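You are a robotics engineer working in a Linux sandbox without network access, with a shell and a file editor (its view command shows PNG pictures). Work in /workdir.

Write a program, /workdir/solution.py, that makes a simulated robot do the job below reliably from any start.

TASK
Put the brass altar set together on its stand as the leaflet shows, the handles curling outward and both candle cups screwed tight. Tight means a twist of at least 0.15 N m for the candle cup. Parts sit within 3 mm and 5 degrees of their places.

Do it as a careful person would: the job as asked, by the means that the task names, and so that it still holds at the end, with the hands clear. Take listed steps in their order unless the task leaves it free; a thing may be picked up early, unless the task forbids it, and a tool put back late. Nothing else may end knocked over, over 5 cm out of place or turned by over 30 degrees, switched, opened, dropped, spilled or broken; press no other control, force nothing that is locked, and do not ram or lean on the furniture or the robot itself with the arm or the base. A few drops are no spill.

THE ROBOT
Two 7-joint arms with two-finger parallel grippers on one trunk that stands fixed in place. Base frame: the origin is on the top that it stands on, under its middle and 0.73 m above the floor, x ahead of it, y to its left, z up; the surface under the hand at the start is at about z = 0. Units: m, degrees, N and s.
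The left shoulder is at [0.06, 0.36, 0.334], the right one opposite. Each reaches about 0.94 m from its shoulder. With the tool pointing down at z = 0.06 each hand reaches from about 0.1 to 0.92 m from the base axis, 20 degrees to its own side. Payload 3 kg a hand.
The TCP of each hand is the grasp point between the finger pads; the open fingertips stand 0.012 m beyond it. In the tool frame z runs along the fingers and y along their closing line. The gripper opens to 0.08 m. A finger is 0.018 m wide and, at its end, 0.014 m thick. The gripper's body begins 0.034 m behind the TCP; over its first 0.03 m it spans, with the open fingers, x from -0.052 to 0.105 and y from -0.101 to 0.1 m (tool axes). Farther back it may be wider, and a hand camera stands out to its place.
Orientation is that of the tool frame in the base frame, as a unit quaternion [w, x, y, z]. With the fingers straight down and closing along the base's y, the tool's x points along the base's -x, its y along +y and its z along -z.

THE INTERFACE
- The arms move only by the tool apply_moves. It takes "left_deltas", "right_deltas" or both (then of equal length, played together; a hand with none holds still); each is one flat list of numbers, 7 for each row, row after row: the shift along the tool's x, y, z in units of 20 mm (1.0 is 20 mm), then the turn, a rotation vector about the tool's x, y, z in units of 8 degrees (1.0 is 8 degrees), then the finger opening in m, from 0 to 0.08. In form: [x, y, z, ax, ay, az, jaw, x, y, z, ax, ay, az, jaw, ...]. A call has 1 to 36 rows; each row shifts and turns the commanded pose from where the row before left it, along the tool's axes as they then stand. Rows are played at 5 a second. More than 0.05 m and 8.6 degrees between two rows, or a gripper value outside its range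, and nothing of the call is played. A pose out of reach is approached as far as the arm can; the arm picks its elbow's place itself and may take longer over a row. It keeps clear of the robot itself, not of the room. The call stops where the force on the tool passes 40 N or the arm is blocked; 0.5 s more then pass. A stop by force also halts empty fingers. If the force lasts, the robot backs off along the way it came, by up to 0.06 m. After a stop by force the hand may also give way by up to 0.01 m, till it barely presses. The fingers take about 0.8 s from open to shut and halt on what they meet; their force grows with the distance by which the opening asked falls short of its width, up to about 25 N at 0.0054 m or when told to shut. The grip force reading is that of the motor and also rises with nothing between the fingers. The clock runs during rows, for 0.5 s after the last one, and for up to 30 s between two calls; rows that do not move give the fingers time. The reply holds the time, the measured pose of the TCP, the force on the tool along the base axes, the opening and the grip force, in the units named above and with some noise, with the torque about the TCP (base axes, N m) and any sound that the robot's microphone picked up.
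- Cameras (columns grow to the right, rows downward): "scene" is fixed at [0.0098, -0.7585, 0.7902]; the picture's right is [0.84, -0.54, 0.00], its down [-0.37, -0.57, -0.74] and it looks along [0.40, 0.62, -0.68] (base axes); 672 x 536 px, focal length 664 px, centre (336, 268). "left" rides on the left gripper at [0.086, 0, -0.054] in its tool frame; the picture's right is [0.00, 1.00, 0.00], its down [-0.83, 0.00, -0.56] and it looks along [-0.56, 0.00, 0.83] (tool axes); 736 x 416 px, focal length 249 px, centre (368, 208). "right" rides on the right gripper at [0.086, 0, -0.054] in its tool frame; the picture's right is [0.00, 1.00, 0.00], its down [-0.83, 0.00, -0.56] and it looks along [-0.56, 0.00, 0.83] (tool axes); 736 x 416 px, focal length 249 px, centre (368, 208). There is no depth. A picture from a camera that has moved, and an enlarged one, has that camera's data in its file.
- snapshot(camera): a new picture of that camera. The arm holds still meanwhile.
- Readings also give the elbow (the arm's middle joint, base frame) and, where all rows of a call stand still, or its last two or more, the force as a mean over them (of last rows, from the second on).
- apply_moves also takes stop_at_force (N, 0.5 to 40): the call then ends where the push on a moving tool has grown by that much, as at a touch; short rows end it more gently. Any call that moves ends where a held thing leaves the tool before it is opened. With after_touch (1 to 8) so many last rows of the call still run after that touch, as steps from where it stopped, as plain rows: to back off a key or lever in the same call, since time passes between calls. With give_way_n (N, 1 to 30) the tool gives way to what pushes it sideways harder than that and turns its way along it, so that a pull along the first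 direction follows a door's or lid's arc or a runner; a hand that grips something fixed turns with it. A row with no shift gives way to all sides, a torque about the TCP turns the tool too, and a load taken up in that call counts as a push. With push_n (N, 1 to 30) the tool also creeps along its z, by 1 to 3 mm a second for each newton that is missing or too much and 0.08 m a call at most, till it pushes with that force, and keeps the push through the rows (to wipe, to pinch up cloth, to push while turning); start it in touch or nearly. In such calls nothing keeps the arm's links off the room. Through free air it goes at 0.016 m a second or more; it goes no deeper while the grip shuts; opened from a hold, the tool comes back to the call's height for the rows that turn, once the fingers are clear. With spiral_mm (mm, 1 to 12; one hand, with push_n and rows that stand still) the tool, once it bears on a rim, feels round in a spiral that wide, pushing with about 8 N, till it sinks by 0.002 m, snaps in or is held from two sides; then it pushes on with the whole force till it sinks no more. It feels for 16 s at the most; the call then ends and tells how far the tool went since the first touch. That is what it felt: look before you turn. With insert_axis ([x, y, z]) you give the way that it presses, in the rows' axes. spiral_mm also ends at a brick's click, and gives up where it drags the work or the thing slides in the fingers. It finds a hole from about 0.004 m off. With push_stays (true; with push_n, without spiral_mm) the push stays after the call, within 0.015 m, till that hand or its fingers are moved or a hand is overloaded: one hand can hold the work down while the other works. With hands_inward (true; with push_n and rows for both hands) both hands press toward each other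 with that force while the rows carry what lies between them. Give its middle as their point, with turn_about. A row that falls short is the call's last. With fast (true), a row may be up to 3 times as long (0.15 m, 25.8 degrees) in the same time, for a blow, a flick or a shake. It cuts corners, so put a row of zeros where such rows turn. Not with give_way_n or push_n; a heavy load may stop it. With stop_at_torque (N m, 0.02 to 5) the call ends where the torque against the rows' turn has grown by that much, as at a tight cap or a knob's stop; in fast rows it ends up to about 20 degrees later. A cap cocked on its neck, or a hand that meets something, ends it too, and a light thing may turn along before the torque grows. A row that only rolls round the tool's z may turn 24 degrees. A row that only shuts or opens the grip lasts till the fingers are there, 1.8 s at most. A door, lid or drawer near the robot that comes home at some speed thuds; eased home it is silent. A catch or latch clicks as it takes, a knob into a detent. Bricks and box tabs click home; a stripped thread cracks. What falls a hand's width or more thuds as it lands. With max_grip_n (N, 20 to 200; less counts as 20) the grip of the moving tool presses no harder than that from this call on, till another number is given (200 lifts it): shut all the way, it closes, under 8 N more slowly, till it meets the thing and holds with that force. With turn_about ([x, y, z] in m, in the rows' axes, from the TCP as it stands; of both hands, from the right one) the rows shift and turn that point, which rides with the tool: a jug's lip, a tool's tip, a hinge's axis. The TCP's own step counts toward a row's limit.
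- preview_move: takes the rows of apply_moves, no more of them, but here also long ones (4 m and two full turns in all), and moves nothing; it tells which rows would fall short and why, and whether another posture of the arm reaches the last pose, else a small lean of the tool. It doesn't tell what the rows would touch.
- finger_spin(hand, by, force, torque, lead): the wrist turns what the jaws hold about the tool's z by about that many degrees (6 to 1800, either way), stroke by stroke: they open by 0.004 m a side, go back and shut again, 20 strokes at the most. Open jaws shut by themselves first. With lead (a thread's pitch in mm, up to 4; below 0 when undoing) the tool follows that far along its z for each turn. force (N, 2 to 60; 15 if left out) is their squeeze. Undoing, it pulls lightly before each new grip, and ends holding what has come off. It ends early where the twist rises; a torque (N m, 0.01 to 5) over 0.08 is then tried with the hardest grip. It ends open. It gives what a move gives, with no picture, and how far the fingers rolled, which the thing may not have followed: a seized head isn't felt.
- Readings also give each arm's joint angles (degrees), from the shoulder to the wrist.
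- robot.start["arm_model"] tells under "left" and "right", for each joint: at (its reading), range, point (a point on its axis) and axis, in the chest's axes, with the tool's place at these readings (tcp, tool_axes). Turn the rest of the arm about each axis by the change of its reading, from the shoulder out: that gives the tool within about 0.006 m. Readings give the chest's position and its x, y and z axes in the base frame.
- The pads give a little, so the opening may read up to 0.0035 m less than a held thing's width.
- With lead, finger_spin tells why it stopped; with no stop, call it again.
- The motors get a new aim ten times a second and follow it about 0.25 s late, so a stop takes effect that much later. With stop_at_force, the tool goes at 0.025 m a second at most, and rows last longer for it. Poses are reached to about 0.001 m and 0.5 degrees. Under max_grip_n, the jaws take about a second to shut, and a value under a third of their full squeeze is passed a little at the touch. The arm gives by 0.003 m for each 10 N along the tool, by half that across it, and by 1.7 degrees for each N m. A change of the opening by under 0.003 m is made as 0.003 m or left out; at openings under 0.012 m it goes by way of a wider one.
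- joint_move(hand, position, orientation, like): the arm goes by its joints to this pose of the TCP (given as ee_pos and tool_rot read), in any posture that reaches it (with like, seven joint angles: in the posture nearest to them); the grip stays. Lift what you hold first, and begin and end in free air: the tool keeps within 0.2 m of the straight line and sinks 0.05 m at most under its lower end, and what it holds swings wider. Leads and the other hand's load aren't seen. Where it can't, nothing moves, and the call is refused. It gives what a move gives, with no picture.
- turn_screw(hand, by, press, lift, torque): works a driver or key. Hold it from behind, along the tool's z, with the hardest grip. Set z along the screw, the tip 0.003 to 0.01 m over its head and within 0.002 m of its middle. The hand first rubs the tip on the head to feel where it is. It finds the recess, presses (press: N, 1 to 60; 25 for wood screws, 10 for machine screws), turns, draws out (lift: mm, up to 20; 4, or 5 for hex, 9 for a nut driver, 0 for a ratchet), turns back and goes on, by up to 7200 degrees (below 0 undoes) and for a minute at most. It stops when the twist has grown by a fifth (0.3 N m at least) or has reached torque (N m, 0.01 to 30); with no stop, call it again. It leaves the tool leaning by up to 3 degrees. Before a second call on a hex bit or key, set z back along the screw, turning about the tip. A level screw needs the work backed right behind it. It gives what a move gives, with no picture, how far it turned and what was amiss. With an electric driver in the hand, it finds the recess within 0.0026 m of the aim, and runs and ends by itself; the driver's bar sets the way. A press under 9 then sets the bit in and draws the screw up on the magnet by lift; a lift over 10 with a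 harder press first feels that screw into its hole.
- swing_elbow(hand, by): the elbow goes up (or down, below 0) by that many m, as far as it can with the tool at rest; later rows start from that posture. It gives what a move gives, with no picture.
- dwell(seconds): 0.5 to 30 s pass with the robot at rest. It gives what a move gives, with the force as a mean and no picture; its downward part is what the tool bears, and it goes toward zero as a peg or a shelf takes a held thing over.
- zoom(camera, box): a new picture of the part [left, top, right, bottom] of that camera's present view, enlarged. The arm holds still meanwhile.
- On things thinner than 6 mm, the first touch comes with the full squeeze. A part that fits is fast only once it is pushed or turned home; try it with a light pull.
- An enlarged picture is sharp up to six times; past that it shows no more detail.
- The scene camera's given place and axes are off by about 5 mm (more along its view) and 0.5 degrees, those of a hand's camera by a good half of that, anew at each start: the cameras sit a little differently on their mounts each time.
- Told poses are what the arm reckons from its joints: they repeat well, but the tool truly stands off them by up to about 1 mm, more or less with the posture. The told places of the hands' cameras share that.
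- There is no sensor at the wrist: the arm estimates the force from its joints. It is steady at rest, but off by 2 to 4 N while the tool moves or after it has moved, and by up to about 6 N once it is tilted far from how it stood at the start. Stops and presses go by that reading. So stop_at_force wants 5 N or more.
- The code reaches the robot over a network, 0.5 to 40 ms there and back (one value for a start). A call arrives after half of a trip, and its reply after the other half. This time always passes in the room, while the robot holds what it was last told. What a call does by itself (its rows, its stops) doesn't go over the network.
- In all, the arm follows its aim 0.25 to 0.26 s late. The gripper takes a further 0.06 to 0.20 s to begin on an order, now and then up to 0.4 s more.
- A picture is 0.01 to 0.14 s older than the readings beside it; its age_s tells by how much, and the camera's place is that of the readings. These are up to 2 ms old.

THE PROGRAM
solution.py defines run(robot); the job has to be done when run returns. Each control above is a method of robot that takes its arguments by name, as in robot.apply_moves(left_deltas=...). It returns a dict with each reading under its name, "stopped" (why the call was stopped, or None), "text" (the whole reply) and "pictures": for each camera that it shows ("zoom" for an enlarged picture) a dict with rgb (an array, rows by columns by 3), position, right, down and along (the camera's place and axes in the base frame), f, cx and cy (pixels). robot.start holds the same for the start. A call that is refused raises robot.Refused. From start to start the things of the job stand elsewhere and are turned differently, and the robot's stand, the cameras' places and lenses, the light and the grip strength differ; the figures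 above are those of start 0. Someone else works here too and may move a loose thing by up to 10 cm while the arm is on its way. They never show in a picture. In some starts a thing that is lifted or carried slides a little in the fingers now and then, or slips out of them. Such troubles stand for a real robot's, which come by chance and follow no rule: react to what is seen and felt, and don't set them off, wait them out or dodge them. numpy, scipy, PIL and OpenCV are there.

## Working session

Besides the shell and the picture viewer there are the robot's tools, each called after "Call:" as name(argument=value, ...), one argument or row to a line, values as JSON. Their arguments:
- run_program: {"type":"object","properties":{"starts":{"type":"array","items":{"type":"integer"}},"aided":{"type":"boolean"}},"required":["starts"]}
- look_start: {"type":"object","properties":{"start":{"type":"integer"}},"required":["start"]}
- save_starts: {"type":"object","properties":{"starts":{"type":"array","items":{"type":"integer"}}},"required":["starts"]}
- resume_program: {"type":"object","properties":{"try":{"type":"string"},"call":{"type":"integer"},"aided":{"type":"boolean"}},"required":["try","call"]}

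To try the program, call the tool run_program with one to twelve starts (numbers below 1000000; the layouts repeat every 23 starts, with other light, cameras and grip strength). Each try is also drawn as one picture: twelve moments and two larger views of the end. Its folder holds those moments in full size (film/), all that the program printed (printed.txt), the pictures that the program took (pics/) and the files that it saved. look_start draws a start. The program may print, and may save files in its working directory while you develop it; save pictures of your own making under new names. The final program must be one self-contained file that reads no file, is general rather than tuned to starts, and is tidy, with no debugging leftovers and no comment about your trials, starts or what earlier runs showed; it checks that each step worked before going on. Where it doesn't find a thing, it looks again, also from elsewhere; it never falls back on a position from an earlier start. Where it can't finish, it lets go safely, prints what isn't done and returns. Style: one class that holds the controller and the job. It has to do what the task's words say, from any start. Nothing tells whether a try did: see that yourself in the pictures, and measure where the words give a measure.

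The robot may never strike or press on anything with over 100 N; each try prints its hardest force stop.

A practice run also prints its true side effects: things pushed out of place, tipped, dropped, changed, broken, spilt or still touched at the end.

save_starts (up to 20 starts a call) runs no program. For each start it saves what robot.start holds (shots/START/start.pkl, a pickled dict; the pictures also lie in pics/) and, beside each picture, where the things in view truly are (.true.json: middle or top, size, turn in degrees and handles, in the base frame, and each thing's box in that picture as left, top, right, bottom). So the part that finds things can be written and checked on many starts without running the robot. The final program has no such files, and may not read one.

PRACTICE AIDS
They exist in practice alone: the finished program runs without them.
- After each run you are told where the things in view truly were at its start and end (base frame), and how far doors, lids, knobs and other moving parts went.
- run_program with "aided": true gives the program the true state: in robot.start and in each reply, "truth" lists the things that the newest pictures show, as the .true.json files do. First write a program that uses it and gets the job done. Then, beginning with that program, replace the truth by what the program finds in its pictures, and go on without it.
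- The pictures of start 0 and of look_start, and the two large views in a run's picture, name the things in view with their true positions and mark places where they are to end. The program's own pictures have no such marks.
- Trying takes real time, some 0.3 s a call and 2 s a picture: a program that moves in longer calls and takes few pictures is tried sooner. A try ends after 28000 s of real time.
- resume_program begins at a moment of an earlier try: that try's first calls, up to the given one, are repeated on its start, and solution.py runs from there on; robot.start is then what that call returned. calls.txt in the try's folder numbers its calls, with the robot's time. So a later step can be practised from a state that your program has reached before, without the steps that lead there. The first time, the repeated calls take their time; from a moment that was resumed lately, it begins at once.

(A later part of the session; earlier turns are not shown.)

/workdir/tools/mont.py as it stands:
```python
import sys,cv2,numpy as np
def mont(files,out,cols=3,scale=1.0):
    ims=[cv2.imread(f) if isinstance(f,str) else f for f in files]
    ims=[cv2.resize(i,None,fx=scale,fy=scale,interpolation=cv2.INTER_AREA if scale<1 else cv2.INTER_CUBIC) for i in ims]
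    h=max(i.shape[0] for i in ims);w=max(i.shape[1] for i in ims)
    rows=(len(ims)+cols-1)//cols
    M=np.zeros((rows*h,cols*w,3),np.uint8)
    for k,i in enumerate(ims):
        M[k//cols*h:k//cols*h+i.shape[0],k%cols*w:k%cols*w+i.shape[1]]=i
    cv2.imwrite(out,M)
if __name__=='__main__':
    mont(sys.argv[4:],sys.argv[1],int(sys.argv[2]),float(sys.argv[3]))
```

```bash
cd /workdir && cat src/60_handle.py
```

```text
    # ------------------------------------------------------------ choosing grips

    def stances(self, thing, tools, widths, rise, hands=HANDS):
        """For tool poses at which a part is taken or let go: the opening, and for each hand a cost and a posture.

        The hand must be free to leave such a pose backward, and upward by the rise. The cost is infinite where it
        is not, and where the hand has failed to get there.
        """
        penalty = np.full(len(tools), np.inf)
        openings = np.zeros(len(tools))
        ways = [tools @ shift(0, 0, share * STANDOFF[2, 3]) for share in (0, 0.33, 0.67, 1)]
        ways += [shift(0, 0, share * rise) @ tools for share in (0.33, 0.67, 1)]
        for slack, extra in ((0.018, 0.0), (0.01, 0.7), (0.006, 2.0)):
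            for width in np.unique(widths):
                balls = hand_balls(min(OPEN, width + slack))
                balls[FINGER_BALLS:, 3] += 0.003
                some = np.flatnonzero((widths == width) & (tools[:, 2, 2] < 0.1) & (penalty > extra))
                gap = np.full(len(some), 0.04)
                for way in ways:
                    if len(some):
                        gap = np.minimum(gap, self.gaps(carry(way[some], balls[:, :3]), balls[:, 3], [thing]))
                        some, gap = some[gap > 0.0008], gap[gap > 0.0008]
                cost = extra + 1.5 * np.clip(1 - gap / 0.008, 0, 1) ** 2
                some, cost = some[cost < penalty[some]], cost[cost < penalty[some]]
                penalty[some], openings[some] = cost, min(OPEN, width + slack)
        found = dict(openings=openings)
        for hand in hands:
            costs, best = np.full(len(tools), np.inf), np.zeros((len(tools), 7))
            found[hand] = costs, best
            wrists = np.linalg.norm(tools[:, :3, 3] - 0.2 * tools[:, :3, 2] - self.arms[hand]["points"][1], axis=1)
            some = np.flatnonzero(np.isfinite(penalty) & (wrists < 0.85))
            index, joints = self.postures(hand, tools[some]) if len(some) else ([], [])
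            if not len(index):
                continue
            index = some[index]
            cost = penalty[index]
            for way, weight in ((ways[0], 1.0), (ways[3], 0.25), (ways[-1], 0.25)):
                near, reached = self.solve(hand, way[index], joints, rounds=6)
                gap = self.link_gaps(hand, near, alone=True)
                cost = cost + weight * (self.strain(hand, near) + 2 * np.clip(1 - gap / 0.04, 0, 1))
                cost[~reached | (gap < 0.01)] = np.inf
            order = np.argsort(-cost)
            costs[index[order]], best[index[order]] = cost[order], joints[order]
            for tool in (tool for arm, tool in self.failures if arm == hand):
                differences = np.linalg.norm((tools - tool)[:, :3], axis=1)
                costs[(differences < (0.2, 0.2, 0.2, 0.015)).all(1)] = np.inf
        return found

    def station(self, thing, pose, rise, wanted, any_heading=False):
        """A place where a part is taken or put down, with the stances of the wanted ones of its grips there."""
        grips = GRIPS[thing["kind"]]
        tools = pose @ grips["tools"]
        tools[~wanted, :3, :3] = np.eye(3)
        return dict(self.stances(thing, tools, grips["widths"], rise), pose=pose, any_heading=any_heading)

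    def best_grips(self, kind, start, end):
        """The costs, hands and numbers of the grips that serve best to bring a part from one station to another."""
        grips = GRIPS[kind]
        styles = np.unique(grips["styles"], return_inverse=True)[1]
        ranked = []
        for hand in HANDS:
            after = end[hand][0]
            if end["any_heading"]:
                after = ndimage.minimum(after, styles, np.arange(styles.max() + 1))[styles]
            total = start[hand][0] + after + grips["costs"] + 0.2 * (hand != self.working)
            ranked += [(total[i], hand, i) for i in np.argsort(total)[:3]]
        return sorted(ranked)

    def free_spots(self, thing, count):
        """Roomy points on the board, away from each other."""
        points = carry(self.board, self.grid((0.035, 0, 0), (0.11, 0.38), 0.02).reshape(-1, 3))
        room = np.full(len(points), 0.12)
        for other in self.others(thing):
            if other["kind"] not in ("board", "furniture", "leaflet", "mast", "stand"):
                local = carry(inverse(other["pose"]), points + 0.01 * Z)
                room = np.minimum(room, outside(other["kind"], local))
        reach = np.min([np.linalg.norm((points - self.arms[hand]["points"][0])[:, :2], axis=1) for hand in HANDS], 0)
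        worth = room + 0.3 * np.minimum(reach, 0.4) - 0.03 * np.linalg.norm(points - self.middle(thing), axis=1)
        worth[room < np.linalg.norm(SOLIDS[thing["kind"]]["half"][:2]) + 0.015] = -np.inf
        spots = []
        while len(spots) < count and np.isfinite(worth.max()):
            spots.append(points[worth.argmax()])
            worth[np.linalg.norm(points - spots[-1], axis=1) < 0.07] = -np.inf
        return spots

    def rests(self, thing, tilt, count):
        """Poses in which a part can be left at a tilt on free spots."""
        kind = thing["kind"]
        roll = -heading(-thing["pose"][2]) if kind == "censer" and lean(thing["pose"]) > 45 else 0
        turns = [turn(Z, angle) @ turn(Y, tilt) @ turn(Z, roll) @ shift(-SOLIDS[kind]["middle"])
                 for angle in (range(0, 360, 45) if tilt else [0])]
        return [shift(spot - lowest(kind, turned) * Z) @ turned for spot in self.free_spots(thing, count)
                for turned in turns]

    def clearing(self, thing):
        """How far a part has to rise to be clear of what is around it."""
        rises = np.array([0.06, 0.09, 0.12])
        gaps = self.gaps(self.skin(thing) + rises[:, None, None] * Z, np.zeros(1), [thing])
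        return rises[(gaps > 0.012).argmax()]

    def plan(self, thing, seat):
        """The first leg of the easiest way to bring a part to its seat, with new grips on free spots if need be:
        the station where it is, the pose where that leg ends and the grips to try; or None."""
        kind = thing["kind"]
        grips = GRIPS[kind]
        for rank in (SPARE, WEAK):
            wanted = grips["ranks"] < rank
            stations = [self.station(thing, thing["pose"], self.clearing(thing), wanted)]
            takes = np.isfinite(np.minimum(*(stations[0][hand][0] for hand in HANDS)))
            if not takes.any():
                continue
            if kind in ROUND:
                wanted = (grips["ranks"] < SPARE) | np.isin(grips["styles"], grips["styles"][takes])
            end = self.station(thing, seat, SEATS[kind][2] + 0.025, wanted, kind in ROUND)
            stages = [(0, 0, 4.5), *((tilt, 3, 20) for tilt in LAYING_TILTS[kind]), (0, 0, np.inf)]
            for tilt, count, enough in stages:
                stations += [self.station(thing, pose, 0.05, wanted, kind in ROUND or not tilt)
                             for pose in self.rests(thing, tilt, count)]
                legs = np.array([[self.best_grips(kind, a, b)[0][0] + 2.5 for b in stations] for a in stations])
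                costs = np.array([self.best_grips(kind, a, end)[0][0] for a in stations])
                direct = costs[0]
                for _ in range(2):
                    costs = np.minimum(costs, (legs + costs).min(1))
                self.note("plan", kind, rank, len(stations), "%.1f %.1f" % (direct, costs[0]))
                if costs[0] < enough:
                    after = end if direct <= costs[0] else stations[(legs[0] + costs).argmin()]
                    ranked = self.best_grips(kind, stations[0], after)
                    return stations[0], after["pose"], [way[1:] for way in ranked if np.isfinite(way[0])]
        return None

    # ------------------------------------------------------------ taking and putting down

    def skin(self, thing):
        pose = self.tool(thing["hand"]) @ thing["grip"] if thing["hand"] else thing["pose"]
        return carry(pose, SOLIDS[thing["kind"]]["skin"])

    def measure(self, thing, views, doubt):
        """The fit of a thing that stands about where it is thought to."""
        found = self.fit(thing["kind"], thing["pose"], self.prepare(views, thing), doubt)
        self.note("measure", thing["kind"], "%.2f" % found["match"], found["count"], (found["pose"] - thing["pose"])[:3, 3] * 1000, "%.1f" % apart(thing["pose"], found["pose"])[1])
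        return found

    def find_in_hand(self, thing, view):
        """The best fit of a held part that may have slid in the fingers or swung about their closing line."""
        kind, view = thing["kind"], self.prepare([view], thing)[0]
        tint = (2 * self.colour(view, kind) - 1) * (view["hidden"] == 0)
        poses = [shift(x, 0, z) @ about(PINCH, turn(Y, angle)) @ thing["grip"]
                 for x, z, angle in product((-0.007, 0, 0.007), (-0.007, 0, 0.007, 0.014), range(-120, 121, 12))]
        poses.sort(key=lambda pose: -tint[self.paint(view, kind, pose) > 0].sum())
        fits = [self.fit(kind, pose, [view], (0.003, 0.002, 0.003, 4, 8, 4), PINCH) for pose in poses[:12]]
        return max(fits, key=lambda found: found["match"] * min(found["count"], 100))

    def measure_grip(self, thing, view):
        """Measures how a part sits in the fingers, or doubts it where it isn't seen; tells whether it stayed put."""
        views = self.prepare([view], thing)
        found = self.fit(thing["kind"], thing["grip"], views, (0.001, 0.001, 0.001, 0.5, 0.3, 0.5), PINCH)
        steps = [np.eye(4)]
        if found["match"] < 0.7:
            steps += [shift(x, 0, z) for x in (-0.006, 0, 0.006) for z in (-0.006, 0, 0.006, 0.012)]
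            steps += [about(PINCH, turn(Y, angle)) for angle in (-30, -15, 15, 30)]
        if found["match"] > 0.4 and end_on(thing["kind"], thing["grip"]):
            steps = []
        for i, step in enumerate(steps):
            doubt = (0.003, 0.001, 0.003, 2, 8, 2) if i else (0.001, 0.001, 0.001, 1, 3, 1)
            other = self.fit(thing["kind"], step @ thing["grip"], views, doubt, PINCH)
            if other["match"] > max(found["match"] + (0.15 if i else 0.04), 0.65, 60 / max(other["count"], 1)):
                found = other
        if found["match"] < 0.35 and found["count"] > 60:
            found = self.find_in_hand(thing, self.photo(thing["hand"]))
            thing["doubtful"] = found["match"] < 0.55 or found["count"] < 35
        self.note("in hand", thing["kind"], "%.2f" % found["match"], found["count"], "foot", (found["pose"] - thing["grip"])[:3, 3] * 1000, Rotation.from_matrix((found["pose"] @ inverse(thing["grip"]))[:3, :3]).as_rotvec(degrees=True), "w", self.width(thing["hand"]))
        distance, angle = apart(thing["grip"], found["pose"])
        if found["match"] < 0.55 or found["count"] < 25:
            return not thing["doubtful"]
        thing["grip"] = found["pose"]
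        return distance < 0.006 and angle < 6

    def creep(self, hand, goal, offsets, force):
        """Nears a pose by way of offsets from it, making up for half of each miss; ends at a touch."""
        start = self.tool(hand)
        for offset in offsets:
            station = shift(offset) @ goal
            if self.slide(hand, station, stride=0.01, start=start, stop_at_force=force):
                return
            miss = inverse(station) @ self.tool(hand)
            self.miss = (self.tool(hand) - station)[:3, 3] * 1000
            start = station @ nudge(np.r_[miss[:3, 3], Rotation.from_matrix(miss[:3, :3]).as_rotvec()] / 2)

    def approach(self, thing, station, ways):
        """Brings open fingers around a part; gives the hand and the number of its grip, or None."""
        for hand, number in ways:
            grip = GRIPS[thing["kind"]]["tools"][number]
            joints = self.solve(hand, (thing["pose"] @ grip @ STANDOFF)[None], [station[hand][1][number]])[0][0]
            if not self.work_with(hand):
                continue
            self.set_jaw(hand, max(station["openings"][number], self.jaw[hand]))
            if self.travel(hand, joints):
                break
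            self.failures.append((hand, thing["pose"] @ grip))
        else:
            return None
        self.note("approach", thing["kind"], hand, GRIPS[thing["kind"]]["styles"][number], "open", station["openings"][number], "cost %.1f" % station[hand][0][number])
        self.set_jaw(hand, OPEN)
        found = self.measure(thing, [self.photo(hand, self.skin(thing))], (0.002, 0.002, 0.001, 0.7, 0.7, 2))
        if found["count"] > 25 and found["match"] < 0.45 or self.audit([self.photo(hand)]):
            return None
        if found["count"] > 25:
            thing["pose"] = found["pose"] if lean(thing["pose"]) else self.upright(thing, found["pose"])
        self.set_jaw(hand, station["openings"][number])
        goal = thing["pose"] @ grip
        self.creep(hand, goal, STANDOFF[2, 3] * goal[:3, 2] * np.array([[0.45], [0.2], [0]]), 10)
        self.note("at grip", self.state["stopped"], (inverse(goal) @ self.tool(hand))[:3, 3] * 1000)
        if apart(goal, self.tool(hand))[0] > 0.003:
            self.failures.append((hand, goal))
            self.slide(hand, goal @ STANDOFF, stride=0.012)
            return None
        return hand, number

    def upright(self, thing, pose):
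        """A pose with the place and the heading of the given one, and no lean."""
        middle = SOLIDS[thing["kind"]]["middle"]
        return shift(carry(pose, middle[None])[0]) @ turn(Z, heading(pose[:3, 0])) @ shift(-middle)

    def grasp(self, thing, station, ways):
        """Shuts the fingers on a part; gives the opening to let go with, or None."""
        chosen = self.approach(thing, station, ways)
        if chosen is None:
            return None
        hand, number = chosen
        width = GRIPS[thing["kind"]]["widths"][number]
        if not max(width - 0.007, 0.002) < self.set_jaw(hand, 0) < width + 0.003:
            self.show(hand, "wrong width")
            self.set_jaw(hand, station["openings"][number])
            self.slide(hand, self.tool(hand) @ STANDOFF, stride=0.012)
            return None
        thing.update(hand=hand, grip=inverse(self.tool(hand)) @ thing["pose"], width=self.width(hand), holder=None)
        self.load[hand] = thing
        return station["openings"][number]

    def lift(self, hand, rise):
        """Raises the hand, gently at first; tells whether it did, or stopped because its part is caught."""
        start = self.tool(hand)
        if "force" in (self.slide(hand, shift(0, 0, 0.012) @ start, stride=0.003, stop_at_force=12) or ""):
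            self.show(hand, "CAUGHT")
            return False
        self.slide(hand, shift(0, 0, max(rise, 0.012)) @ start, stride=0.01)
        self.show(hand, "lifted")
        return True

    def take(self, thing, station, ways):
        """Grips a part and lifts it; tells whether it is held well. One that slides is put back at once."""
        rise = self.clearing(thing)
        opening = self.grasp(thing, station, ways)
        if opening is None:
            return False
        hand = thing["hand"]
        if not self.lift(hand, rise):
            self.bumps += 1
            self.let_go(thing, opening)
        elif self.holds_well(hand):
            self.measure_grip(thing, self.photo(hand, self.skin(thing)))
        elif self.holds(hand):
            self.lower(thing)
        return self.holds(hand)

    def slideways(self, thing):
        """The ways (as rows of moves) in which a part can slide over what it lies on, with their costs."""
        middle, skin = self.middle(thing), self.skin(thing) + 0.004 * Z
        low, high = TABLE if skin[:, 2].min() < BOARD else FELT
        found = []
        for distance, bearing, angle in product((0.04, 0.07, 0.1), range(0, 360, 30), (0, -40, 40, -80, 80)):
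            step = distance * turn(Z, bearing)[:3, 0]
            way = np.array([shift(share * step) @ about(middle, turn(Z, share ** 2 * angle))
                            for share in np.linspace(0, 1, 7)])
            gaps = self.gaps(carry(way, skin), np.zeros(1), [thing])
            places = carry(inverse(self.board) @ way, middle[None])[:, 0, :2]
            margins = np.minimum(np.minimum(places - low, high - places).min(1), 0.08)
            if gaps.min() > min(gaps[0], 0.003) - 0.0005 and margins.min() > margins[0] - 0.001:
                found.append((10 * distance + abs(angle) / 60 - 25 * margins[-1], way))
        return sorted(found, key=lambda entry: entry[0])

    def under_leaflet(self, kind, pose):
        """Tells whether a part reaches in under the leaflet, which stands like a tent."""
        return outside("leaflet", carry(inverse(self.leaflet["pose"]) @ pose, SOLIDS[kind]["skin"])).min() < -0.008

    def pull_clear(self, thing):
        """Slides a part that can't be lifted as it lies to where it can; tells whether there was a way to try."""
        kind, pose = thing["kind"], thing["pose"]
        ranks = GRIPS[kind]["ranks"]
        here = self.station(thing, pose, 0, ranks <= WEAK)
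        free = np.isfinite(np.minimum(*(here[hand][0] for hand in HANDS)))
        options = []
        for cost, way in self.slideways(thing)[:60] if free.any() else ():
            there = self.station(thing, way[-1] @ pose, 0.06, ranks < SPARE)
            cost += self.best_grips(kind, there, there)[0][0]
            if np.isfinite(cost) and not self.under_leaflet(kind, way[-1] @ pose):
                stations = [self.station(thing, move @ pose, 0, free) for move in way[2::2]]
                worst = {hand: [np.max([station[hand][0] for station in stations], 0)] for hand in HANDS}
                ranked = [entry for entry in self.best_grips(kind, here, {**there, **worst}) if np.isfinite(entry[0])]
                options += [(cost + ranked[0][0], way, ranked)] if ranked else []
            if len(options) > 5:
                break
        if not options:
            return False
        _, way, ranked = min(options, key=lambda option: option[0])
        self.note("pull", kind, len(options), (carry(way[-1], self.middle(thing)[None])[0] - self.middle(thing)) * 1000, "%.0f" % heading(way[-1][:3, 0]))
        opening = self.grasp(thing, here, [entry[1:] for entry in ranked])
        if opening is not None:
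            hand = thing["hand"]
            stations = way @ self.tool(hand)
            for start, goal in zip(stations, stations[1:]):
                if self.slide(hand, goal, stride=0.005, start=start, stop_at_force=18) or not self.holds(hand):
                    break
            self.show(hand, "pulled %s" % ((self.tool(hand) - stations[-1])[:3, 3] * 1000))
            if self.holds(hand):
                self.let_go(thing, opening)
        return True

    def holds(self, hand):
        """Tells whether the hand still has its part; one that has slipped out is forgotten."""
        if self.load[hand] is not None and self.width(hand) < 0.002:
            self.note("LOST", self.load[hand]["kind"])
            print(f"The {self.load[hand]['kind']} slipped out of the fingers.")
            self.forget(self.load[hand])
            self.load[hand] = None
        return self.load[hand] is not None

    def holds_well(self, hand):
        """Tells whether the hand still has its part by about the place where it took it."""
        thing = self.load[hand]
        return self.holds(hand) and abs(self.width(hand) - thing["width"]) < 0.005 and not thing["doubtful"]

    def carry_to(self, thing, goal, rise, any_heading):
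        """Brings a held part over its place; gives the place as it is headed there and the opening to let go with."""
        hand = thing["hand"]
        aligned = heading(inverse(thing["grip"])[:3, 1]) - 90
        goals = np.array([goal @ turn(Z, angle - aligned) for angle in FINE] if any_heading else [goal])
        tools = goals @ inverse(thing["grip"])
        found = self.stances(thing, tools, np.full(len(tools), self.width(hand) + 0.002), rise, [hand])
        costs, joints = found[hand]
        costs = costs + np.abs(joints - self.joints(hand)).sum(1) / 600
        self.note("carry", "%.1f" % costs.min())
        for i in np.argsort(costs)[:min(4, np.isfinite(costs).sum())]:
            above = self.solve(hand, (shift(0, 0, rise) @ tools[i])[None], [joints[i]])[0][0]
            arrived = self.holds_well(hand) and self.travel(hand, above)
            if not self.holds_well(hand):
                break
            if arrived:
                return goals[i], found["openings"][i]
            self.failures.append((hand, tools[i]))
        return None, None

    def let_go(self, thing, opening):
        hand = thing["hand"]
        thing.update(pose=self.tool(hand) @ thing["grip"], hand=None, grip=None)
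        self.load[hand] = None
        self.set_jaw(hand, opening)
        self.slide(hand, self.tool(hand) @ STANDOFF, stride=0.012)

    def set_down(self, thing, pose):
        """Leaves a held part in a pose on the board; tells whether it did."""
        hand = thing["hand"]
        for _ in range(3):
            goal, opening = self.carry_to(thing, pose, 0.05, thing["kind"] in ROUND or not lean(pose))
            if goal is None:
                return False
            if self.measure_grip(thing, self.photo(hand, self.skin(thing))):
                tool = goal @ inverse(thing["grip"])
                self.creep(hand, tool, np.outer((0.008, -0.004), Z), 7)
                self.show(hand, "set down %s" % ((self.tool(hand) - tool)[:3, 3] * 1000))
                if self.holds(hand):
                    self.let_go(thing, opening)
                    return True
        return False

    def lower(self, thing):
        """Lowers a held part straight down till it or the hand is on the board, and lets go."""
        hand = thing["hand"]
        balls = hand_balls(self.width(hand))
        height = (carry(self.tool(hand), balls[:, :3])[:, 2] - balls[:, 3]).min() - BOARD - 0.002
        self.slide(hand, shift(0, 0, -height) @ self.tool(hand), stride=0.005, stop_at_force=6)
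        self.show(hand, "lowered")
        if self.holds(hand):
            self.let_go(thing, min(OPEN, max(self.width(hand), thing["width"]) + 0.015))
            thing.update(pose=shift(0, 0, BOARD - lowest(thing["kind"], thing["pose"])) @ thing["pose"], doubtful=True)

    def over_felt(self, thing):
        """Brings a held part over a free spot of the board; tells whether it is there."""
        hand = thing["hand"]
        over = self.tool(hand)
        goals = [shift(spot - over[:3, 3] + (0, 0, height)) @ over for spot in self.free_spots(thing, 4)
                 for height in (0.15, 0.22)]
        return bool(goals) and self.reach(hand, goals) is not None and self.holds(hand)

    def put_aside(self, thing, first=()):
        """Leaves a held part on the board: as planned, else as it can, else as it hangs."""
        hand = thing["hand"]
        poses = [*first, *(pose for tilt in LAYING_TILTS[thing["kind"]] for pose in self.rests(thing, tilt, 4))]
        if not any(self.holds_well(hand) and self.set_down(thing, pose) for pose in poses) and self.holds(hand):
            self.over_felt(thing)
            if self.holds(hand):
                self.lower(thing)
```

```bash
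cd /workdir && cat runs/050_start157/printed.txt; sed -n '245,340p' runs/050_start157/calls.txt | cut -c1-150; ls runs/050_start157/pics | tail -150 | grep png | tr '\n' ' '
```

```text
The lid slipped out of the fingers.
Not done: lid, left stem, right stem, left pan, right pan, left cup, right cup, left candle, right candle
245 363.2 s joint_move
246 365.4 s joint_move
247 365.5 s zoom
248 367.1 s snapshot
249 368.1 s apply_moves
250 370.2 s joint_move
251 372.2 s joint_move
252 373.6 s apply_moves
253 373.6 s zoom
254 373.7 s snapshot
255 375.1 s apply_moves
256 377.2 s apply_moves
257 378.4 s apply_moves
258 379.5 s apply_moves
259 380.7 s apply_moves
260 382.0 s apply_moves
261 383.6 s apply_moves
262 383.6 s zoom
263 384.9 s joint_move
264 384.9 s zoom
265 385.9 s apply_moves
266 386.8 s apply_moves
267 387.5 s apply_moves
268 388.7 s apply_moves
269 390.3 s apply_moves
270 391.4 s apply_moves
271 393.2 s apply_moves
272 393.2 s zoom
273 395.1 s joint_move
274 395.2 s zoom
275 397.8 s joint_move
276 397.8 s zoom
277 400.2 s joint_move
278 402.4 s joint_move
279 402.4 s zoom
280 405.3 s joint_move
281 406.2 s joint_move
282 406.3 s zoom
283 407.3 s joint_move
284 408.8 s joint_move
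285 410.2 s joint_move
286 411.2 s joint_move
287 411.2 s zoom
288 412.4 s joint_move
289 413.7 s joint_move
290 415.0 s joint_move
291 415.9 s joint_move
292 416.0 s zoom
293 417.0 s snapshot
294 420.6 s joint_move
295 420.6 s zoom
296 422.0 s joint_move
297 423.7 s joint_move
298 423.8 s zoom
299 425.2 s joint_move
300 426.5 s joint_move
301 426.5 s zoom
302 427.8 s snapshot
303 432.0 s joint_move
304 433.5 s joint_move
305 435.6 s joint_move
306 437.2 s apply_moves
307 438.9 s joint_move
308 441.3 s joint_move
309 443.8 s joint_move
310 445.5 s joint_move
311 446.4 s apply_moves
312 446.5 s zoom
313 446.5 s snapshot
314 448.3 s apply_moves
315 450.3 s apply_moves
316 451.6 s apply_moves
317 452.7 s apply_moves
318 453.8 s apply_moves
319 455.2 s apply_moves
320 456.3 s apply_moves
321 457.3 s joint_move
322 458.8 s joint_move
323 458.8 s zoom
324 459.9 s joint_move
325 461.4 s joint_move
326 462.9 s joint_move
327 463.0 s zoom
328 465.2 s joint_move
329 467.4 s joint_move
330 468.3 s joint_move
331 468.3 s zoom
332 469.4 s snapshot
333 472.6 s joint_move
334 474.4 s joint_move
335 476.0 s joint_move
078_left.png 079_zoom.png 083_left.png 084_left.png 088_left.png 089_left.png 092_left.png 096_left.png 099_left.png 104_left.png 108_zoom.png 113_zoom.png 116_zoom.png 122_zoom.png 126_zoom.png 130_zoom.png 133_zoom.png 138_zoom.png 141_zoom.png 145_zoom.png 149_zoom.png 153_zoom.png 157_zoom.png 161_zoom.png 163_zoom.png 164_left.png 169_zoom.png 170_left.png 188_zoom.png 191_zoom.png 194_zoom.png 195_left.png 204_zoom.png 205_left.png 214_left.png 219_left.png 227_zoom.png 230_zoom.png 232_zoom.png 236_zoom.png 237_left.png 246_zoom.png 247_right.png 256_zoom.png 258_right.png 267_zoom.png 269_zoom.png 271_zoom.png 274_zoom.png 276_zoom.png 279_zoom.png 283_zoom.png 284_right.png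 289_zoom.png 290_right.png 298_zoom.png 301_zoom.png 309_zoom.png 311_zoom.png 313_zoom.png 316_zoom.png 320_zoom.png 325_zoom.png 330_zoom.png 331_right.png 333_zoom.png 336_zoom.png 339_zoom.png 340_right.png 351_zoom.png 352_left.png 363_zoom.png 367_zoom.png 371_zoom.png 372_left.png 
```

```bash
cd /workdir && cat src/10_head.py src/30_arm.py
```

```text
"""Assembles the brass altar set on its stand with two arms and their hand cameras."""
from itertools import product

import cv2
import numpy as np
from scipy import ndimage
from scipy.spatial import ConvexHull
from scipy.spatial.transform import Rotation

X, Y, Z = np.eye(3)
HANDS = ("left", "right")
OPEN = 0.08


# ---------------------------------------------------------------- geometry
# A pose is a 4 x 4 matrix. Lengths are in m and angles in degrees.

def unit(v):
    v = np.asarray(v, float)
    return v / np.linalg.norm(v, axis=-1, keepdims=True)


def turn(axis, degrees):
    """The pose that turns about an axis through the origin."""
    pose = np.eye(4)
    pose[:3, :3] = Rotation.from_rotvec(unit(axis) * np.radians(degrees)).as_matrix()
    return pose


def shift(x, y=None, z=None):
    pose = np.eye(4)
    pose[:3, 3] = x if y is None else (x, y, z)
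    return pose


def nudge(step):
    """The pose of a small step: a shift, then a rotation vector in radians."""
    pose = shift(step[:3])
    pose[:3, :3] = Rotation.from_rotvec(step[3:6]).as_matrix()
    return pose


def inverse(pose):
    return np.linalg.inv(pose)


def carry(pose, points):
    """Points moved by one pose, or by each of a stack of poses."""
    return points @ np.swapaxes(pose[..., :3, :3], -1, -2) + pose[..., None, :3, 3]


def apart(a, b):
    """The distance and the angle between two poses."""
    cosine = (np.trace(a[:3, :3].T @ b[:3, :3]) - 1) / 2
    return np.linalg.norm(a[:3, 3] - b[:3, 3]), np.degrees(np.arccos(np.clip(cosine, -1, 1)))


def lean(pose):
    """The angle between a pose's z and the vertical."""
    return np.degrees(np.arccos(np.clip(pose[2, 2], -1, 1)))


def heading(v):
    return np.degrees(np.arctan2(v[1], v[0]))


def about(point, move):
    """The same move, with its turn about a point."""
    return shift(point) @ move @ shift(-np.asarray(point))


def widen(mask, pixels=2):
    return cv2.dilate(mask, np.ones((2 * pixels + 1,) * 2, np.uint8))


DOWN = turn(Y, 180)
MOUNT = np.array([[0, -0.8262, -0.5634, 0.086], [1, 0, 0, 0], [0, -0.5634, 0.8262, -0.054], [0, 0, 0, 1]])
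MOUNT[:3, :3] = Rotation.from_matrix(MOUNT[:3, :3]).as_matrix()


def hand_balls(opening):
    """Balls (x, y, z, radius) that fill the hand, in the tool frame; the fingers' come first."""
    balls = []
    for side in (-1, 1):
        inner = opening / 2
        balls += [(x, side * (inner + y), z, 0.004) for x in (-0.0055, 0.0055) for y in (0.004, 0.0105)
                  for z in (-0.002, 0.0085)]
        balls += [(x, side * (inner + y), z, 0.007) for x in (-0.004, 0.004)
                  for y, z in ((0.013, -0.012), (0.018, -0.021), (0.019, -0.031))]
    balls += [(x, y, -0.042, 0.007) for x in (-0.013, 0.013) for y in np.linspace(-0.094, 0.094, 15)]
    balls += [(0, y, -0.058, 0.023) for y in np.linspace(-0.081, 0.081, 9)]
    balls += [(0, y, -0.088, 0.031) for y in np.linspace(-0.075, 0.075, 6)]
    balls += [(-0.047, y, z, 0.007) for y in (-0.015, 0, 0.015) for z in (-0.051, -0.078)]
    balls += [(-0.04, 0, -0.064, 0.017), (0.094, 0, -0.066, 0.018), (0.065, 0, -0.08, 0.01), (0.045, 0, -0.088, 0.01)]
    balls += [(0.096, y, -0.053, 0.005) for y in (-0.009, 0.009)]
    balls += [(0, 0, -0.14, 0.052), (0, 0.058, -0.13, 0.036), (0, -0.085, -0.112, 0.024), (0, 0, -0.19, 0.055),
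              (0, 0, -0.23, 0.055)]
    return np.array(balls)


FINGER_BALLS = 28
BODY_EDGE, PINCH = np.array([(0.023, 0, -0.033)]), (0, 0, 0.003)


class AltarSet:
    """The controller of the two arms and the job that they do."""

    def __init__(self, robot):
        self.robot = robot
        self.state = robot.start
        self.jaw = {hand: OPEN for hand in HANDS}
        self.offsets = {hand: [] for hand in HANDS}
        self.mount = {hand: MOUNT.copy() for hand in HANDS}
        self.load = {hand: None for hand in HANDS}
        self.rng = np.random.default_rng(0)
        self.things, self.lost, self.failures, self.alarms = [], [], [], []
        self.bumps = 0
        self.board = self.leaflet = self.stand = None
        self.working = None
        self.arms = {}
        for hand in HANDS:
            model = robot.start["arm_model"][hand]
            chest = np.array(robot.start["chest position"])
            tool = shift(chest + model["tcp"])
            tool[:3, :3] = Rotation.from_matrix(np.transpose(model["tool_axes"])).as_matrix()
            self.arms[hand] = dict(at=np.array(model["at"]), limits=np.array(model["range"]).T, tool=tool,
                                   points=chest + model["point"], axes=unit(model["axis"]))

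    def add(self, kind, pose):
        """Notes a thing. While a hand holds it, its grip is its pose in that hand's tool frame; once it sits on
        the stand, its side is 1 for the left, -1 for the right or 0."""
        thing = dict(kind=kind, pose=pose, hand=None, grip=None, side=None, holder=None, doubtful=False)
        self.things.append(thing)
        if kind in HOLDERS and lean(pose) < 15 and pose[2, 3] < 2 * BOARD:
            thing["holder"] = self.add(HOLDERS[kind], pose)
        return thing

    def forget(self, thing):
        self.things = self.others(thing, thing["holder"])

    def others(self, *things):
        return [other for other in self.things if not any(other is thing for thing in things)]

    @staticmethod
    def middle(thing):
        return carry(thing["pose"], SOLIDS[thing["kind"]]["middle"][None])[0]

    # ------------------------------------------------------------ kinematics

    def forward(self, hand, joints):
        """Tool poses, joint points and joint axes for a stack of postures."""
        arm = self.arms[hand]
        angles = np.radians(np.atleast_2d(joints) - arm["at"])
        pose = np.tile(np.eye(4), (len(angles), 1, 1))
        link = pose.copy()
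        points, axes = np.zeros((2, len(angles), 7, 3))
        for i, (point, axis) in enumerate(zip(arm["points"], arm["axes"])):
            points[:, i] = pose[:, :3, :3] @ point + pose[:, :3, 3]
            axes[:, i] = pose[:, :3, :3] @ axis
            cross = np.cross(np.eye(3), axis)
            angle = angles[:, i, None, None]
            link[:, :3, :3] = np.eye(3) + np.sin(angle) * cross + (1 - np.cos(angle)) * (cross @ cross)
            link[:, :3, 3] = point - link[:, :3, :3] @ point
            pose = pose @ link
        return pose @ arm["tool"], points, axes

    def solve(self, hand, goals, joints, relax=0.0, rounds=30, swing=0.0):
        """Postures near the given ones that reach the goals, and which of them do.

        Relaxing draws the joints away from their limits and the elbow toward a swing.
        """
        low, high = self.arms[hand]["limits"]
        joints = np.array(joints, float)
        for i in range(rounds + 1):
            tool, points, axes = self.forward(hand, joints)
            spin = Rotation.from_matrix(goals[:, :3, :3] @ np.swapaxes(tool[:, :3, :3], 1, 2)).as_rotvec()
            error = np.c_[goals[:, :3, 3] - tool[:, :3, 3], 0.3 * spin]
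            if i == rounds:
                return joints, np.linalg.norm(error, axis=1) < 5e-4
            across = np.concatenate([np.cross(axes, tool[:, None, :3, 3] - points), 0.3 * axes], 2)
            jacobian = np.swapaxes(across, 1, 2)
            wish = np.zeros_like(joints)
            if relax and i < rounds - 6:
                wish = np.clip(low + 30 - joints, 0, 30) - np.clip(joints - high + 30, 0, 30)
                wish[:, 2] -= 0.25 * (joints[:, 2] - swing)
                wish[:, 4] -= 0.1 * (joints[:, 4] + swing)
                wish = np.radians(relax * wish)
            rest = error - (jacobian @ wish[..., None])[..., 0]
            step = wish + (across @ np.linalg.solve(jacobian @ across + 2e-4 * np.eye(6), rest[..., None]))[..., 0]
            step /= np.maximum(1, np.abs(step).max(1, keepdims=True) / 0.45)
            joints = np.clip(joints + np.degrees(step), low + 2, high - 2)

    def strain(self, hand, joints):
        """How awkward postures are: near a limit, folded, stretched or with the elbow far to the side."""
        low, high = self.arms[hand]["limits"]
        room = np.minimum(joints - low, high - joints)
        cost = (np.clip(1 - room / 25, 0, 1) ** 2).sum(-1) * 3 + np.clip((45 - joints[..., 3]) / 20, 0, 5) ** 2
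        cost += (joints[..., 2] / 100) ** 2 + (joints[..., 4] / 150) ** 2
        return np.where(room.min(-1) < 5, np.inf, cost)

    def postures(self, hand, goals):
        """Several postures for each goal, with the number of the goal that each belongs to."""
        arm = self.arms[hand]
        low, high = arm["limits"]
        offset = goals[:, :3, 3] - 0.2 * goals[:, :3, 2] - arm["points"][0]
        bearing = np.degrees(np.arctan2(offset[:, 1], offset[:, 0])) * arm["axes"][0, 2]
        seeds = np.array([(0, 0, 0, 135, 0, 45, 0), (45, 10, -45, 135, 60, 60, 0), (-45, 10, 45, 135, -60, 60, 0),
                          (45, 10, -45, 135, -60, 60, 0), (-45, 10, 45, 135, 60, 60, 0),
                          (50, 45, -60, 110, 50, 60, 0), (-50, 45, 60, 110, -50, 60, 0)], float)
        swing = np.tile((0, 0, 0, 0, 0, -60, 60), len(goals))
        index = np.repeat(np.arange(len(goals)), len(seeds))
        joints = np.tile(seeds, (len(goals), 1))
        joints[:, 0] += bearing[index]
        for _ in range(2):
            tool, _, axes = self.forward(hand, joints)
            rest = np.swapaxes(tool[:, :3, :3], 1, 2) @ goals[index, :3, :3]
            roll = np.degrees(np.arctan2(rest[:, 1, 0] - rest[:, 0, 1], rest[:, 0, 0] + rest[:, 1, 1]))
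            start = (low[6] + high[6]) / 2 - 180
            joints[:, 6] = (joints[:, 6] + roll * np.sign((axes[:, 6] * tool[:, :3, 2]).sum(1)) - start) % 360 + start
            joints, reached = self.solve(hand, goals[index], joints, relax=0.5, rounds=16, swing=swing)
        keep = reached & np.isfinite(self.strain(hand, joints))
        return index[keep], joints[keep]

    # ------------------------------------------------------------ clearance

    def arm_balls(self, hand, joints):
        """Centres and radii of balls that fill the arm from the shoulder to the wrist, and the tool poses."""
        tool, points, axes = self.forward(hand, joints)
        shoulder, upper, elbow, wrist = (points[:, i] for i in (1, 2, 3, 5))
        forearm = axes[:, 4] * ((wrist - elbow) * axes[:, 4]).sum(1, keepdims=True)
        balls = [(shoulder + t * (upper - shoulder), 0.07) for t in (0, 0.3, 0.6, 0.85)]
        balls += [(elbow + s * axes[:, 3], 0.065) for s in (-0.055, 0.055)]
        balls += [(wrist - t * forearm, 0.062) for t in (0.8, 0.6)]
        balls += [(wrist - 0.35 * forearm + s * axes[:, 5], 0.045) for s in (-0.06, 0.06)]
        balls += [(wrist + s * axes[:, 5], 0.06) for s in (-0.075, 0, 0.075)]
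        return np.stack([b[0] for b in balls], 1), np.array([b[1] for b in balls]), tool

    def gaps(self, centres, radii, without=()):
        """The least gap, up to 0.04, between each set of balls and the table with the things on it."""
        flat = centres.reshape(-1, 3)
        sizes = np.broadcast_to(radii, centres.shape[:-1]).ravel()
        gap = np.minimum(flat[:, 2] - sizes, 0.04)
        low, high = flat.min(0) - sizes.max() - 0.04, flat.max(0) + sizes.max() + 0.04
        for thing in self.others(*without):
            pose, solid = thing["pose"], SOLIDS[thing["kind"]]
            middle, extent = self.middle(thing), np.abs(pose[:3, :3]) @ solid["half"]
            if thing["hand"] or (middle - extent > high).any() or (middle + extent < low).any():
                continue
            local = (flat - pose[:3, 3]) @ pose[:3, :3]
            near = np.flatnonzero((np.abs(local - solid["middle"]) - solid["half"]).max(1) - sizes < gap)
            if len(near):
                gap[near] = np.minimum(gap[near], outside(thing["kind"], local[near]) - sizes[near])
        return gap.reshape(centres.shape[:-1]).min(-1)

    def link_gaps(self, hand, joints, alone=False):
        """The least gap between the arm and the room, itself, both columns and, unless alone, the other arm."""
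        centres, radii, tool = self.arm_balls(hand, joints)
        gap = self.gaps(centres[:, 2:], radii[2:])
        own = hand_balls(OPEN)
        own = own[(own[:, 3] > 0.015) | (np.arange(len(own)) % 7 == 0)]
        ends = np.concatenate([centres[:, 8:], carry(tool, own[:, :3])], 1)
        end_radii = np.r_[radii[8:], own[:, 3]]
        other = HANDS[hand == "left"]
        mine, my_radii = np.concatenate([centres[:, 4:8], ends], 1), np.r_[radii[4:8], end_radii]
        for arm, balls, sizes, shoulder in ((hand, ends, end_radii, 0.1), (other, mine, my_radii, 0.15)):
            offset = balls - self.arms[arm]["points"][1]
            gap = np.minimum(gap, (np.linalg.norm(offset, axis=-1) - sizes).min(1) - shoulder)
            offset[..., 2] = np.maximum(offset[..., 2], 0)
            gap = np.minimum(gap, (np.linalg.norm(offset, axis=-1) - sizes).min(1) - 0.098)
        upper = np.linalg.norm(ends[:, 5:, None] - centres[:, None, 1:4], axis=-1).min(2) - end_radii[5:] - 0.065
        gap = np.minimum(gap, upper.min(1))
        if alone:
            return gap
        theirs, their_radii, their_tool = self.arm_balls(other, self.joints(other))
        theirs = np.r_[theirs[0], carry(their_tool[0], np.array([(0, 0, -0.05), (0, 0, -0.17)]))]
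        their_radii = np.r_[their_radii, 0.125, 0.1] + 0.015
        between = np.linalg.norm(mine[:, :, None] - theirs, axis=-1) - their_radii - my_radii[:, None]
        return np.minimum(gap, between.min((1, 2)))

    def free_gaps(self, hand, joints):
        """The least gap of the whole arm, the hand and what it holds."""
        balls = hand_balls(self.jaw[hand])
        if self.load[hand] is not None:
            skin = carry(self.load[hand]["grip"], SOLIDS[self.load[hand]["kind"]]["skin"])
            balls = np.r_[balls, np.c_[skin, np.zeros(len(skin))]]
        tool = self.forward(hand, joints)[0]
        return np.minimum(self.gaps(carry(tool, balls[:, :3]), balls[:, 3]), self.link_gaps(hand, joints))

    # ------------------------------------------------------------ moving

    def call(self, control, **arguments):
        reply = getattr(self.robot, control)(**arguments)
        if "left_ee_pos" in reply:
            self.state = reply
        self.bumps += any(words in (reply.get("stopped") or "") for words in ("passed its limit", "was blocked"))
        return reply

    def joints(self, hand):
        return np.array(self.state[hand + "_joint angles"])

    def width(self, hand):
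        return self.state[hand + "_grip_width"]

    def tool(self, hand):
        pose = shift(self.state[hand + "_ee_pos"])
        pose[:3, :3] = Rotation.from_quat(np.roll(self.state[hand + "_tool_rot"], -1)).as_matrix()
        return pose

    def play(self, hand, rows, **options):
        """Plays rows of (shift, rotation vector in radians) in the tool's axes; tells why they stopped."""
        for first in range(0, len(rows), 36):
            flat = [float(v) for row in rows[first:first + 36]
                    for v in (*(row[:3] / 0.02), *(np.degrees(row[3:]) / 8), self.jaw[hand])]
            stopped = self.call("apply_moves", **{hand + "_deltas": flat}, **options)["stopped"]
            if stopped:
                return stopped
        return None

    def slide(self, hand, goal, stride=0.02, start=None, **options):
        """Moves the tool along a straight line; tells why it stopped."""
        move = inverse(self.tool(hand) if start is None else start) @ goal
        spin = Rotation.from_matrix(move[:3, :3]).as_rotvec()
        count = int(max(np.linalg.norm(move[:3, 3]) / stride, np.linalg.norm(spin) / 0.11)) + 1
        rows = [np.r_[Rotation.from_rotvec(-spin * i / count).apply(move[:3, 3]), spin] / count for i in range(count)]
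        return self.play(hand, rows, **options)

    def set_jaw(self, hand, opening):
        """Opens or shuts the fingers; gives the width that they come to."""
        self.jaw[hand] = float(np.clip(opening, 0, OPEN))
        self.play(hand, [np.zeros(6)])
        return self.width(hand)

    def route(self, hand, goal):
        """Postures that lead from the present one to the goal with nothing in the way, or None."""
        start = self.joints(hand)
        ends = self.free_gaps(hand, np.array([start, goal]))

        def clear(*stations):
            path = np.concatenate([np.linspace(a, b, int(np.abs(b - a).max() / 2.5) + 2)
                                   for a, b in zip(stations, stations[1:])])
            need = np.full(len(path), 0.025)
            for end, gap in zip((start, goal), ends):
                need = np.minimum(need, min(gap, 0.025) - 0.003 + 0.0012 * np.abs(path - end).max(1))
            return all((self.free_gaps(hand, path[i::4]) >= need[i::4]).all() for i in range(min(4, len(path))))

        if clear(start, goal):
            return [goal]
        low, high = self.arms[hand]["limits"]
        pair = np.array([start, goal])
        for rise in (0.05, 0.1, 0.17, 0.25):
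            above, reached = self.solve(hand, shift(0, 0, rise) @ self.forward(hand, pair)[0], pair, relax=0.2)
            for stations in ([above[0]], [above[1]], list(above)):
                if reached.all() and clear(start, *stations, goal):
                    return stations + [goal]
        for attempt in range(120):
            via = np.where(self.rng.random(7) < 0.5, pair.mean(0), pair[self.rng.integers(2)])
            via = np.clip(via + self.rng.normal(0, 10 + attempt / 4, 7) - (0, 15, 0, 15, 0, 0, 0), low + 8, high - 8)
            if self.free_gaps(hand, via)[0] > 0.03 and clear(start, via, goal):
                return [via, goal]
        return None

    def travel(self, hand, goal):
        """Takes the arm to a posture through free air; tells whether it got there."""
        stations = self.route(hand, goal)
        if stations is None:
            return False
        for station in stations:
            start = self.joints(hand)
            count = int((np.abs(station - start) / (35, 30, 35, 30, 45, 45, 90)).max()) + 1
            for joints in np.linspace(start, station, count + 1)[1:]:
                pose = self.forward(hand, joints)[0][0]
                try:
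                    reply = self.call("joint_move", hand=hand, position=pose[:3, 3].tolist(),
                                      orientation=np.roll(Rotation.from_matrix(pose[:3, :3]).as_quat(), 1).tolist(),
                                      like=joints.tolist())
                except self.robot.Refused as refusal:
                    self.note("travel refused:", refusal)
                    return False
                if reply["stopped"]:
                    self.note("travel stopped:", reply["stopped"])
                    return False
        return True

    def reach(self, hand, goals, costs=None):
        """Goes to the easiest of some tool poses in free air; gives its number or None."""
        goals = np.array(goals)
        index, joints = self.postures(hand, goals)
        if not len(index):
            return None
        cost = self.strain(hand, joints) + np.abs(joints - self.joints(hand)).sum(1) / 300
        cost += 0 if costs is None else np.asarray(costs)[index]
        cost[self.free_gaps(hand, joints) < 0.02] = np.inf
        for i in np.argsort(cost)[:4]:
            if np.isfinite(cost[i]) and self.travel(hand, joints[i]):
                return index[i]
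        return None

    def work_with(self, hand):
        """Parks the other arm; tells whether it is out of the way."""
        other = HANDS[hand == "left"]
        side = 1 if other == "left" else -1
        rests = [shift(0.27, side * 0.62, height) @ turn(Z, side * 50) @ DOWN for height in (0.5, 0.56)]
        if min(apart(self.tool(other), rest)[0] for rest in rests) > 0.02 and self.reach(other, rests, (0, 1)) is None:
            return False
        self.working = hand
        return True
```

```bash
cd /workdir && cat tools/pm.py | head -30; python3 tools/pm.py 50 157 279 372 5 0.42
```

```text
import sys,glob,cv2,os
sys.path.insert(0,'/workdir/tools')
from mont import mont
a=sys.argv
d=glob.glob('/workdir/runs/%03d_start%s'%(int(a[1]),a[2]))[0]
ims=[]
for f in sorted(glob.glob(d+'/pics/*.png'),key=lambda f:int(os.path.basename(f).split('_')[0])):
    n=int(os.path.basename(f).split('_')[0])
    if int(a[3])<=n<=int(a[4]) and (len(a)<8 or a[7] in f):
        im=cv2.imread(f); cv2.putText(im,os.path.basename(f),(5,28),0,1,(0,255,255),2); ims.append(im)
print(len(ims))
mont(ims,'/workdir/pics/m1.png',int(a[5]) if len(a)>5 else 4,float(a[6]) if len(a)>6 else .5)
25
```

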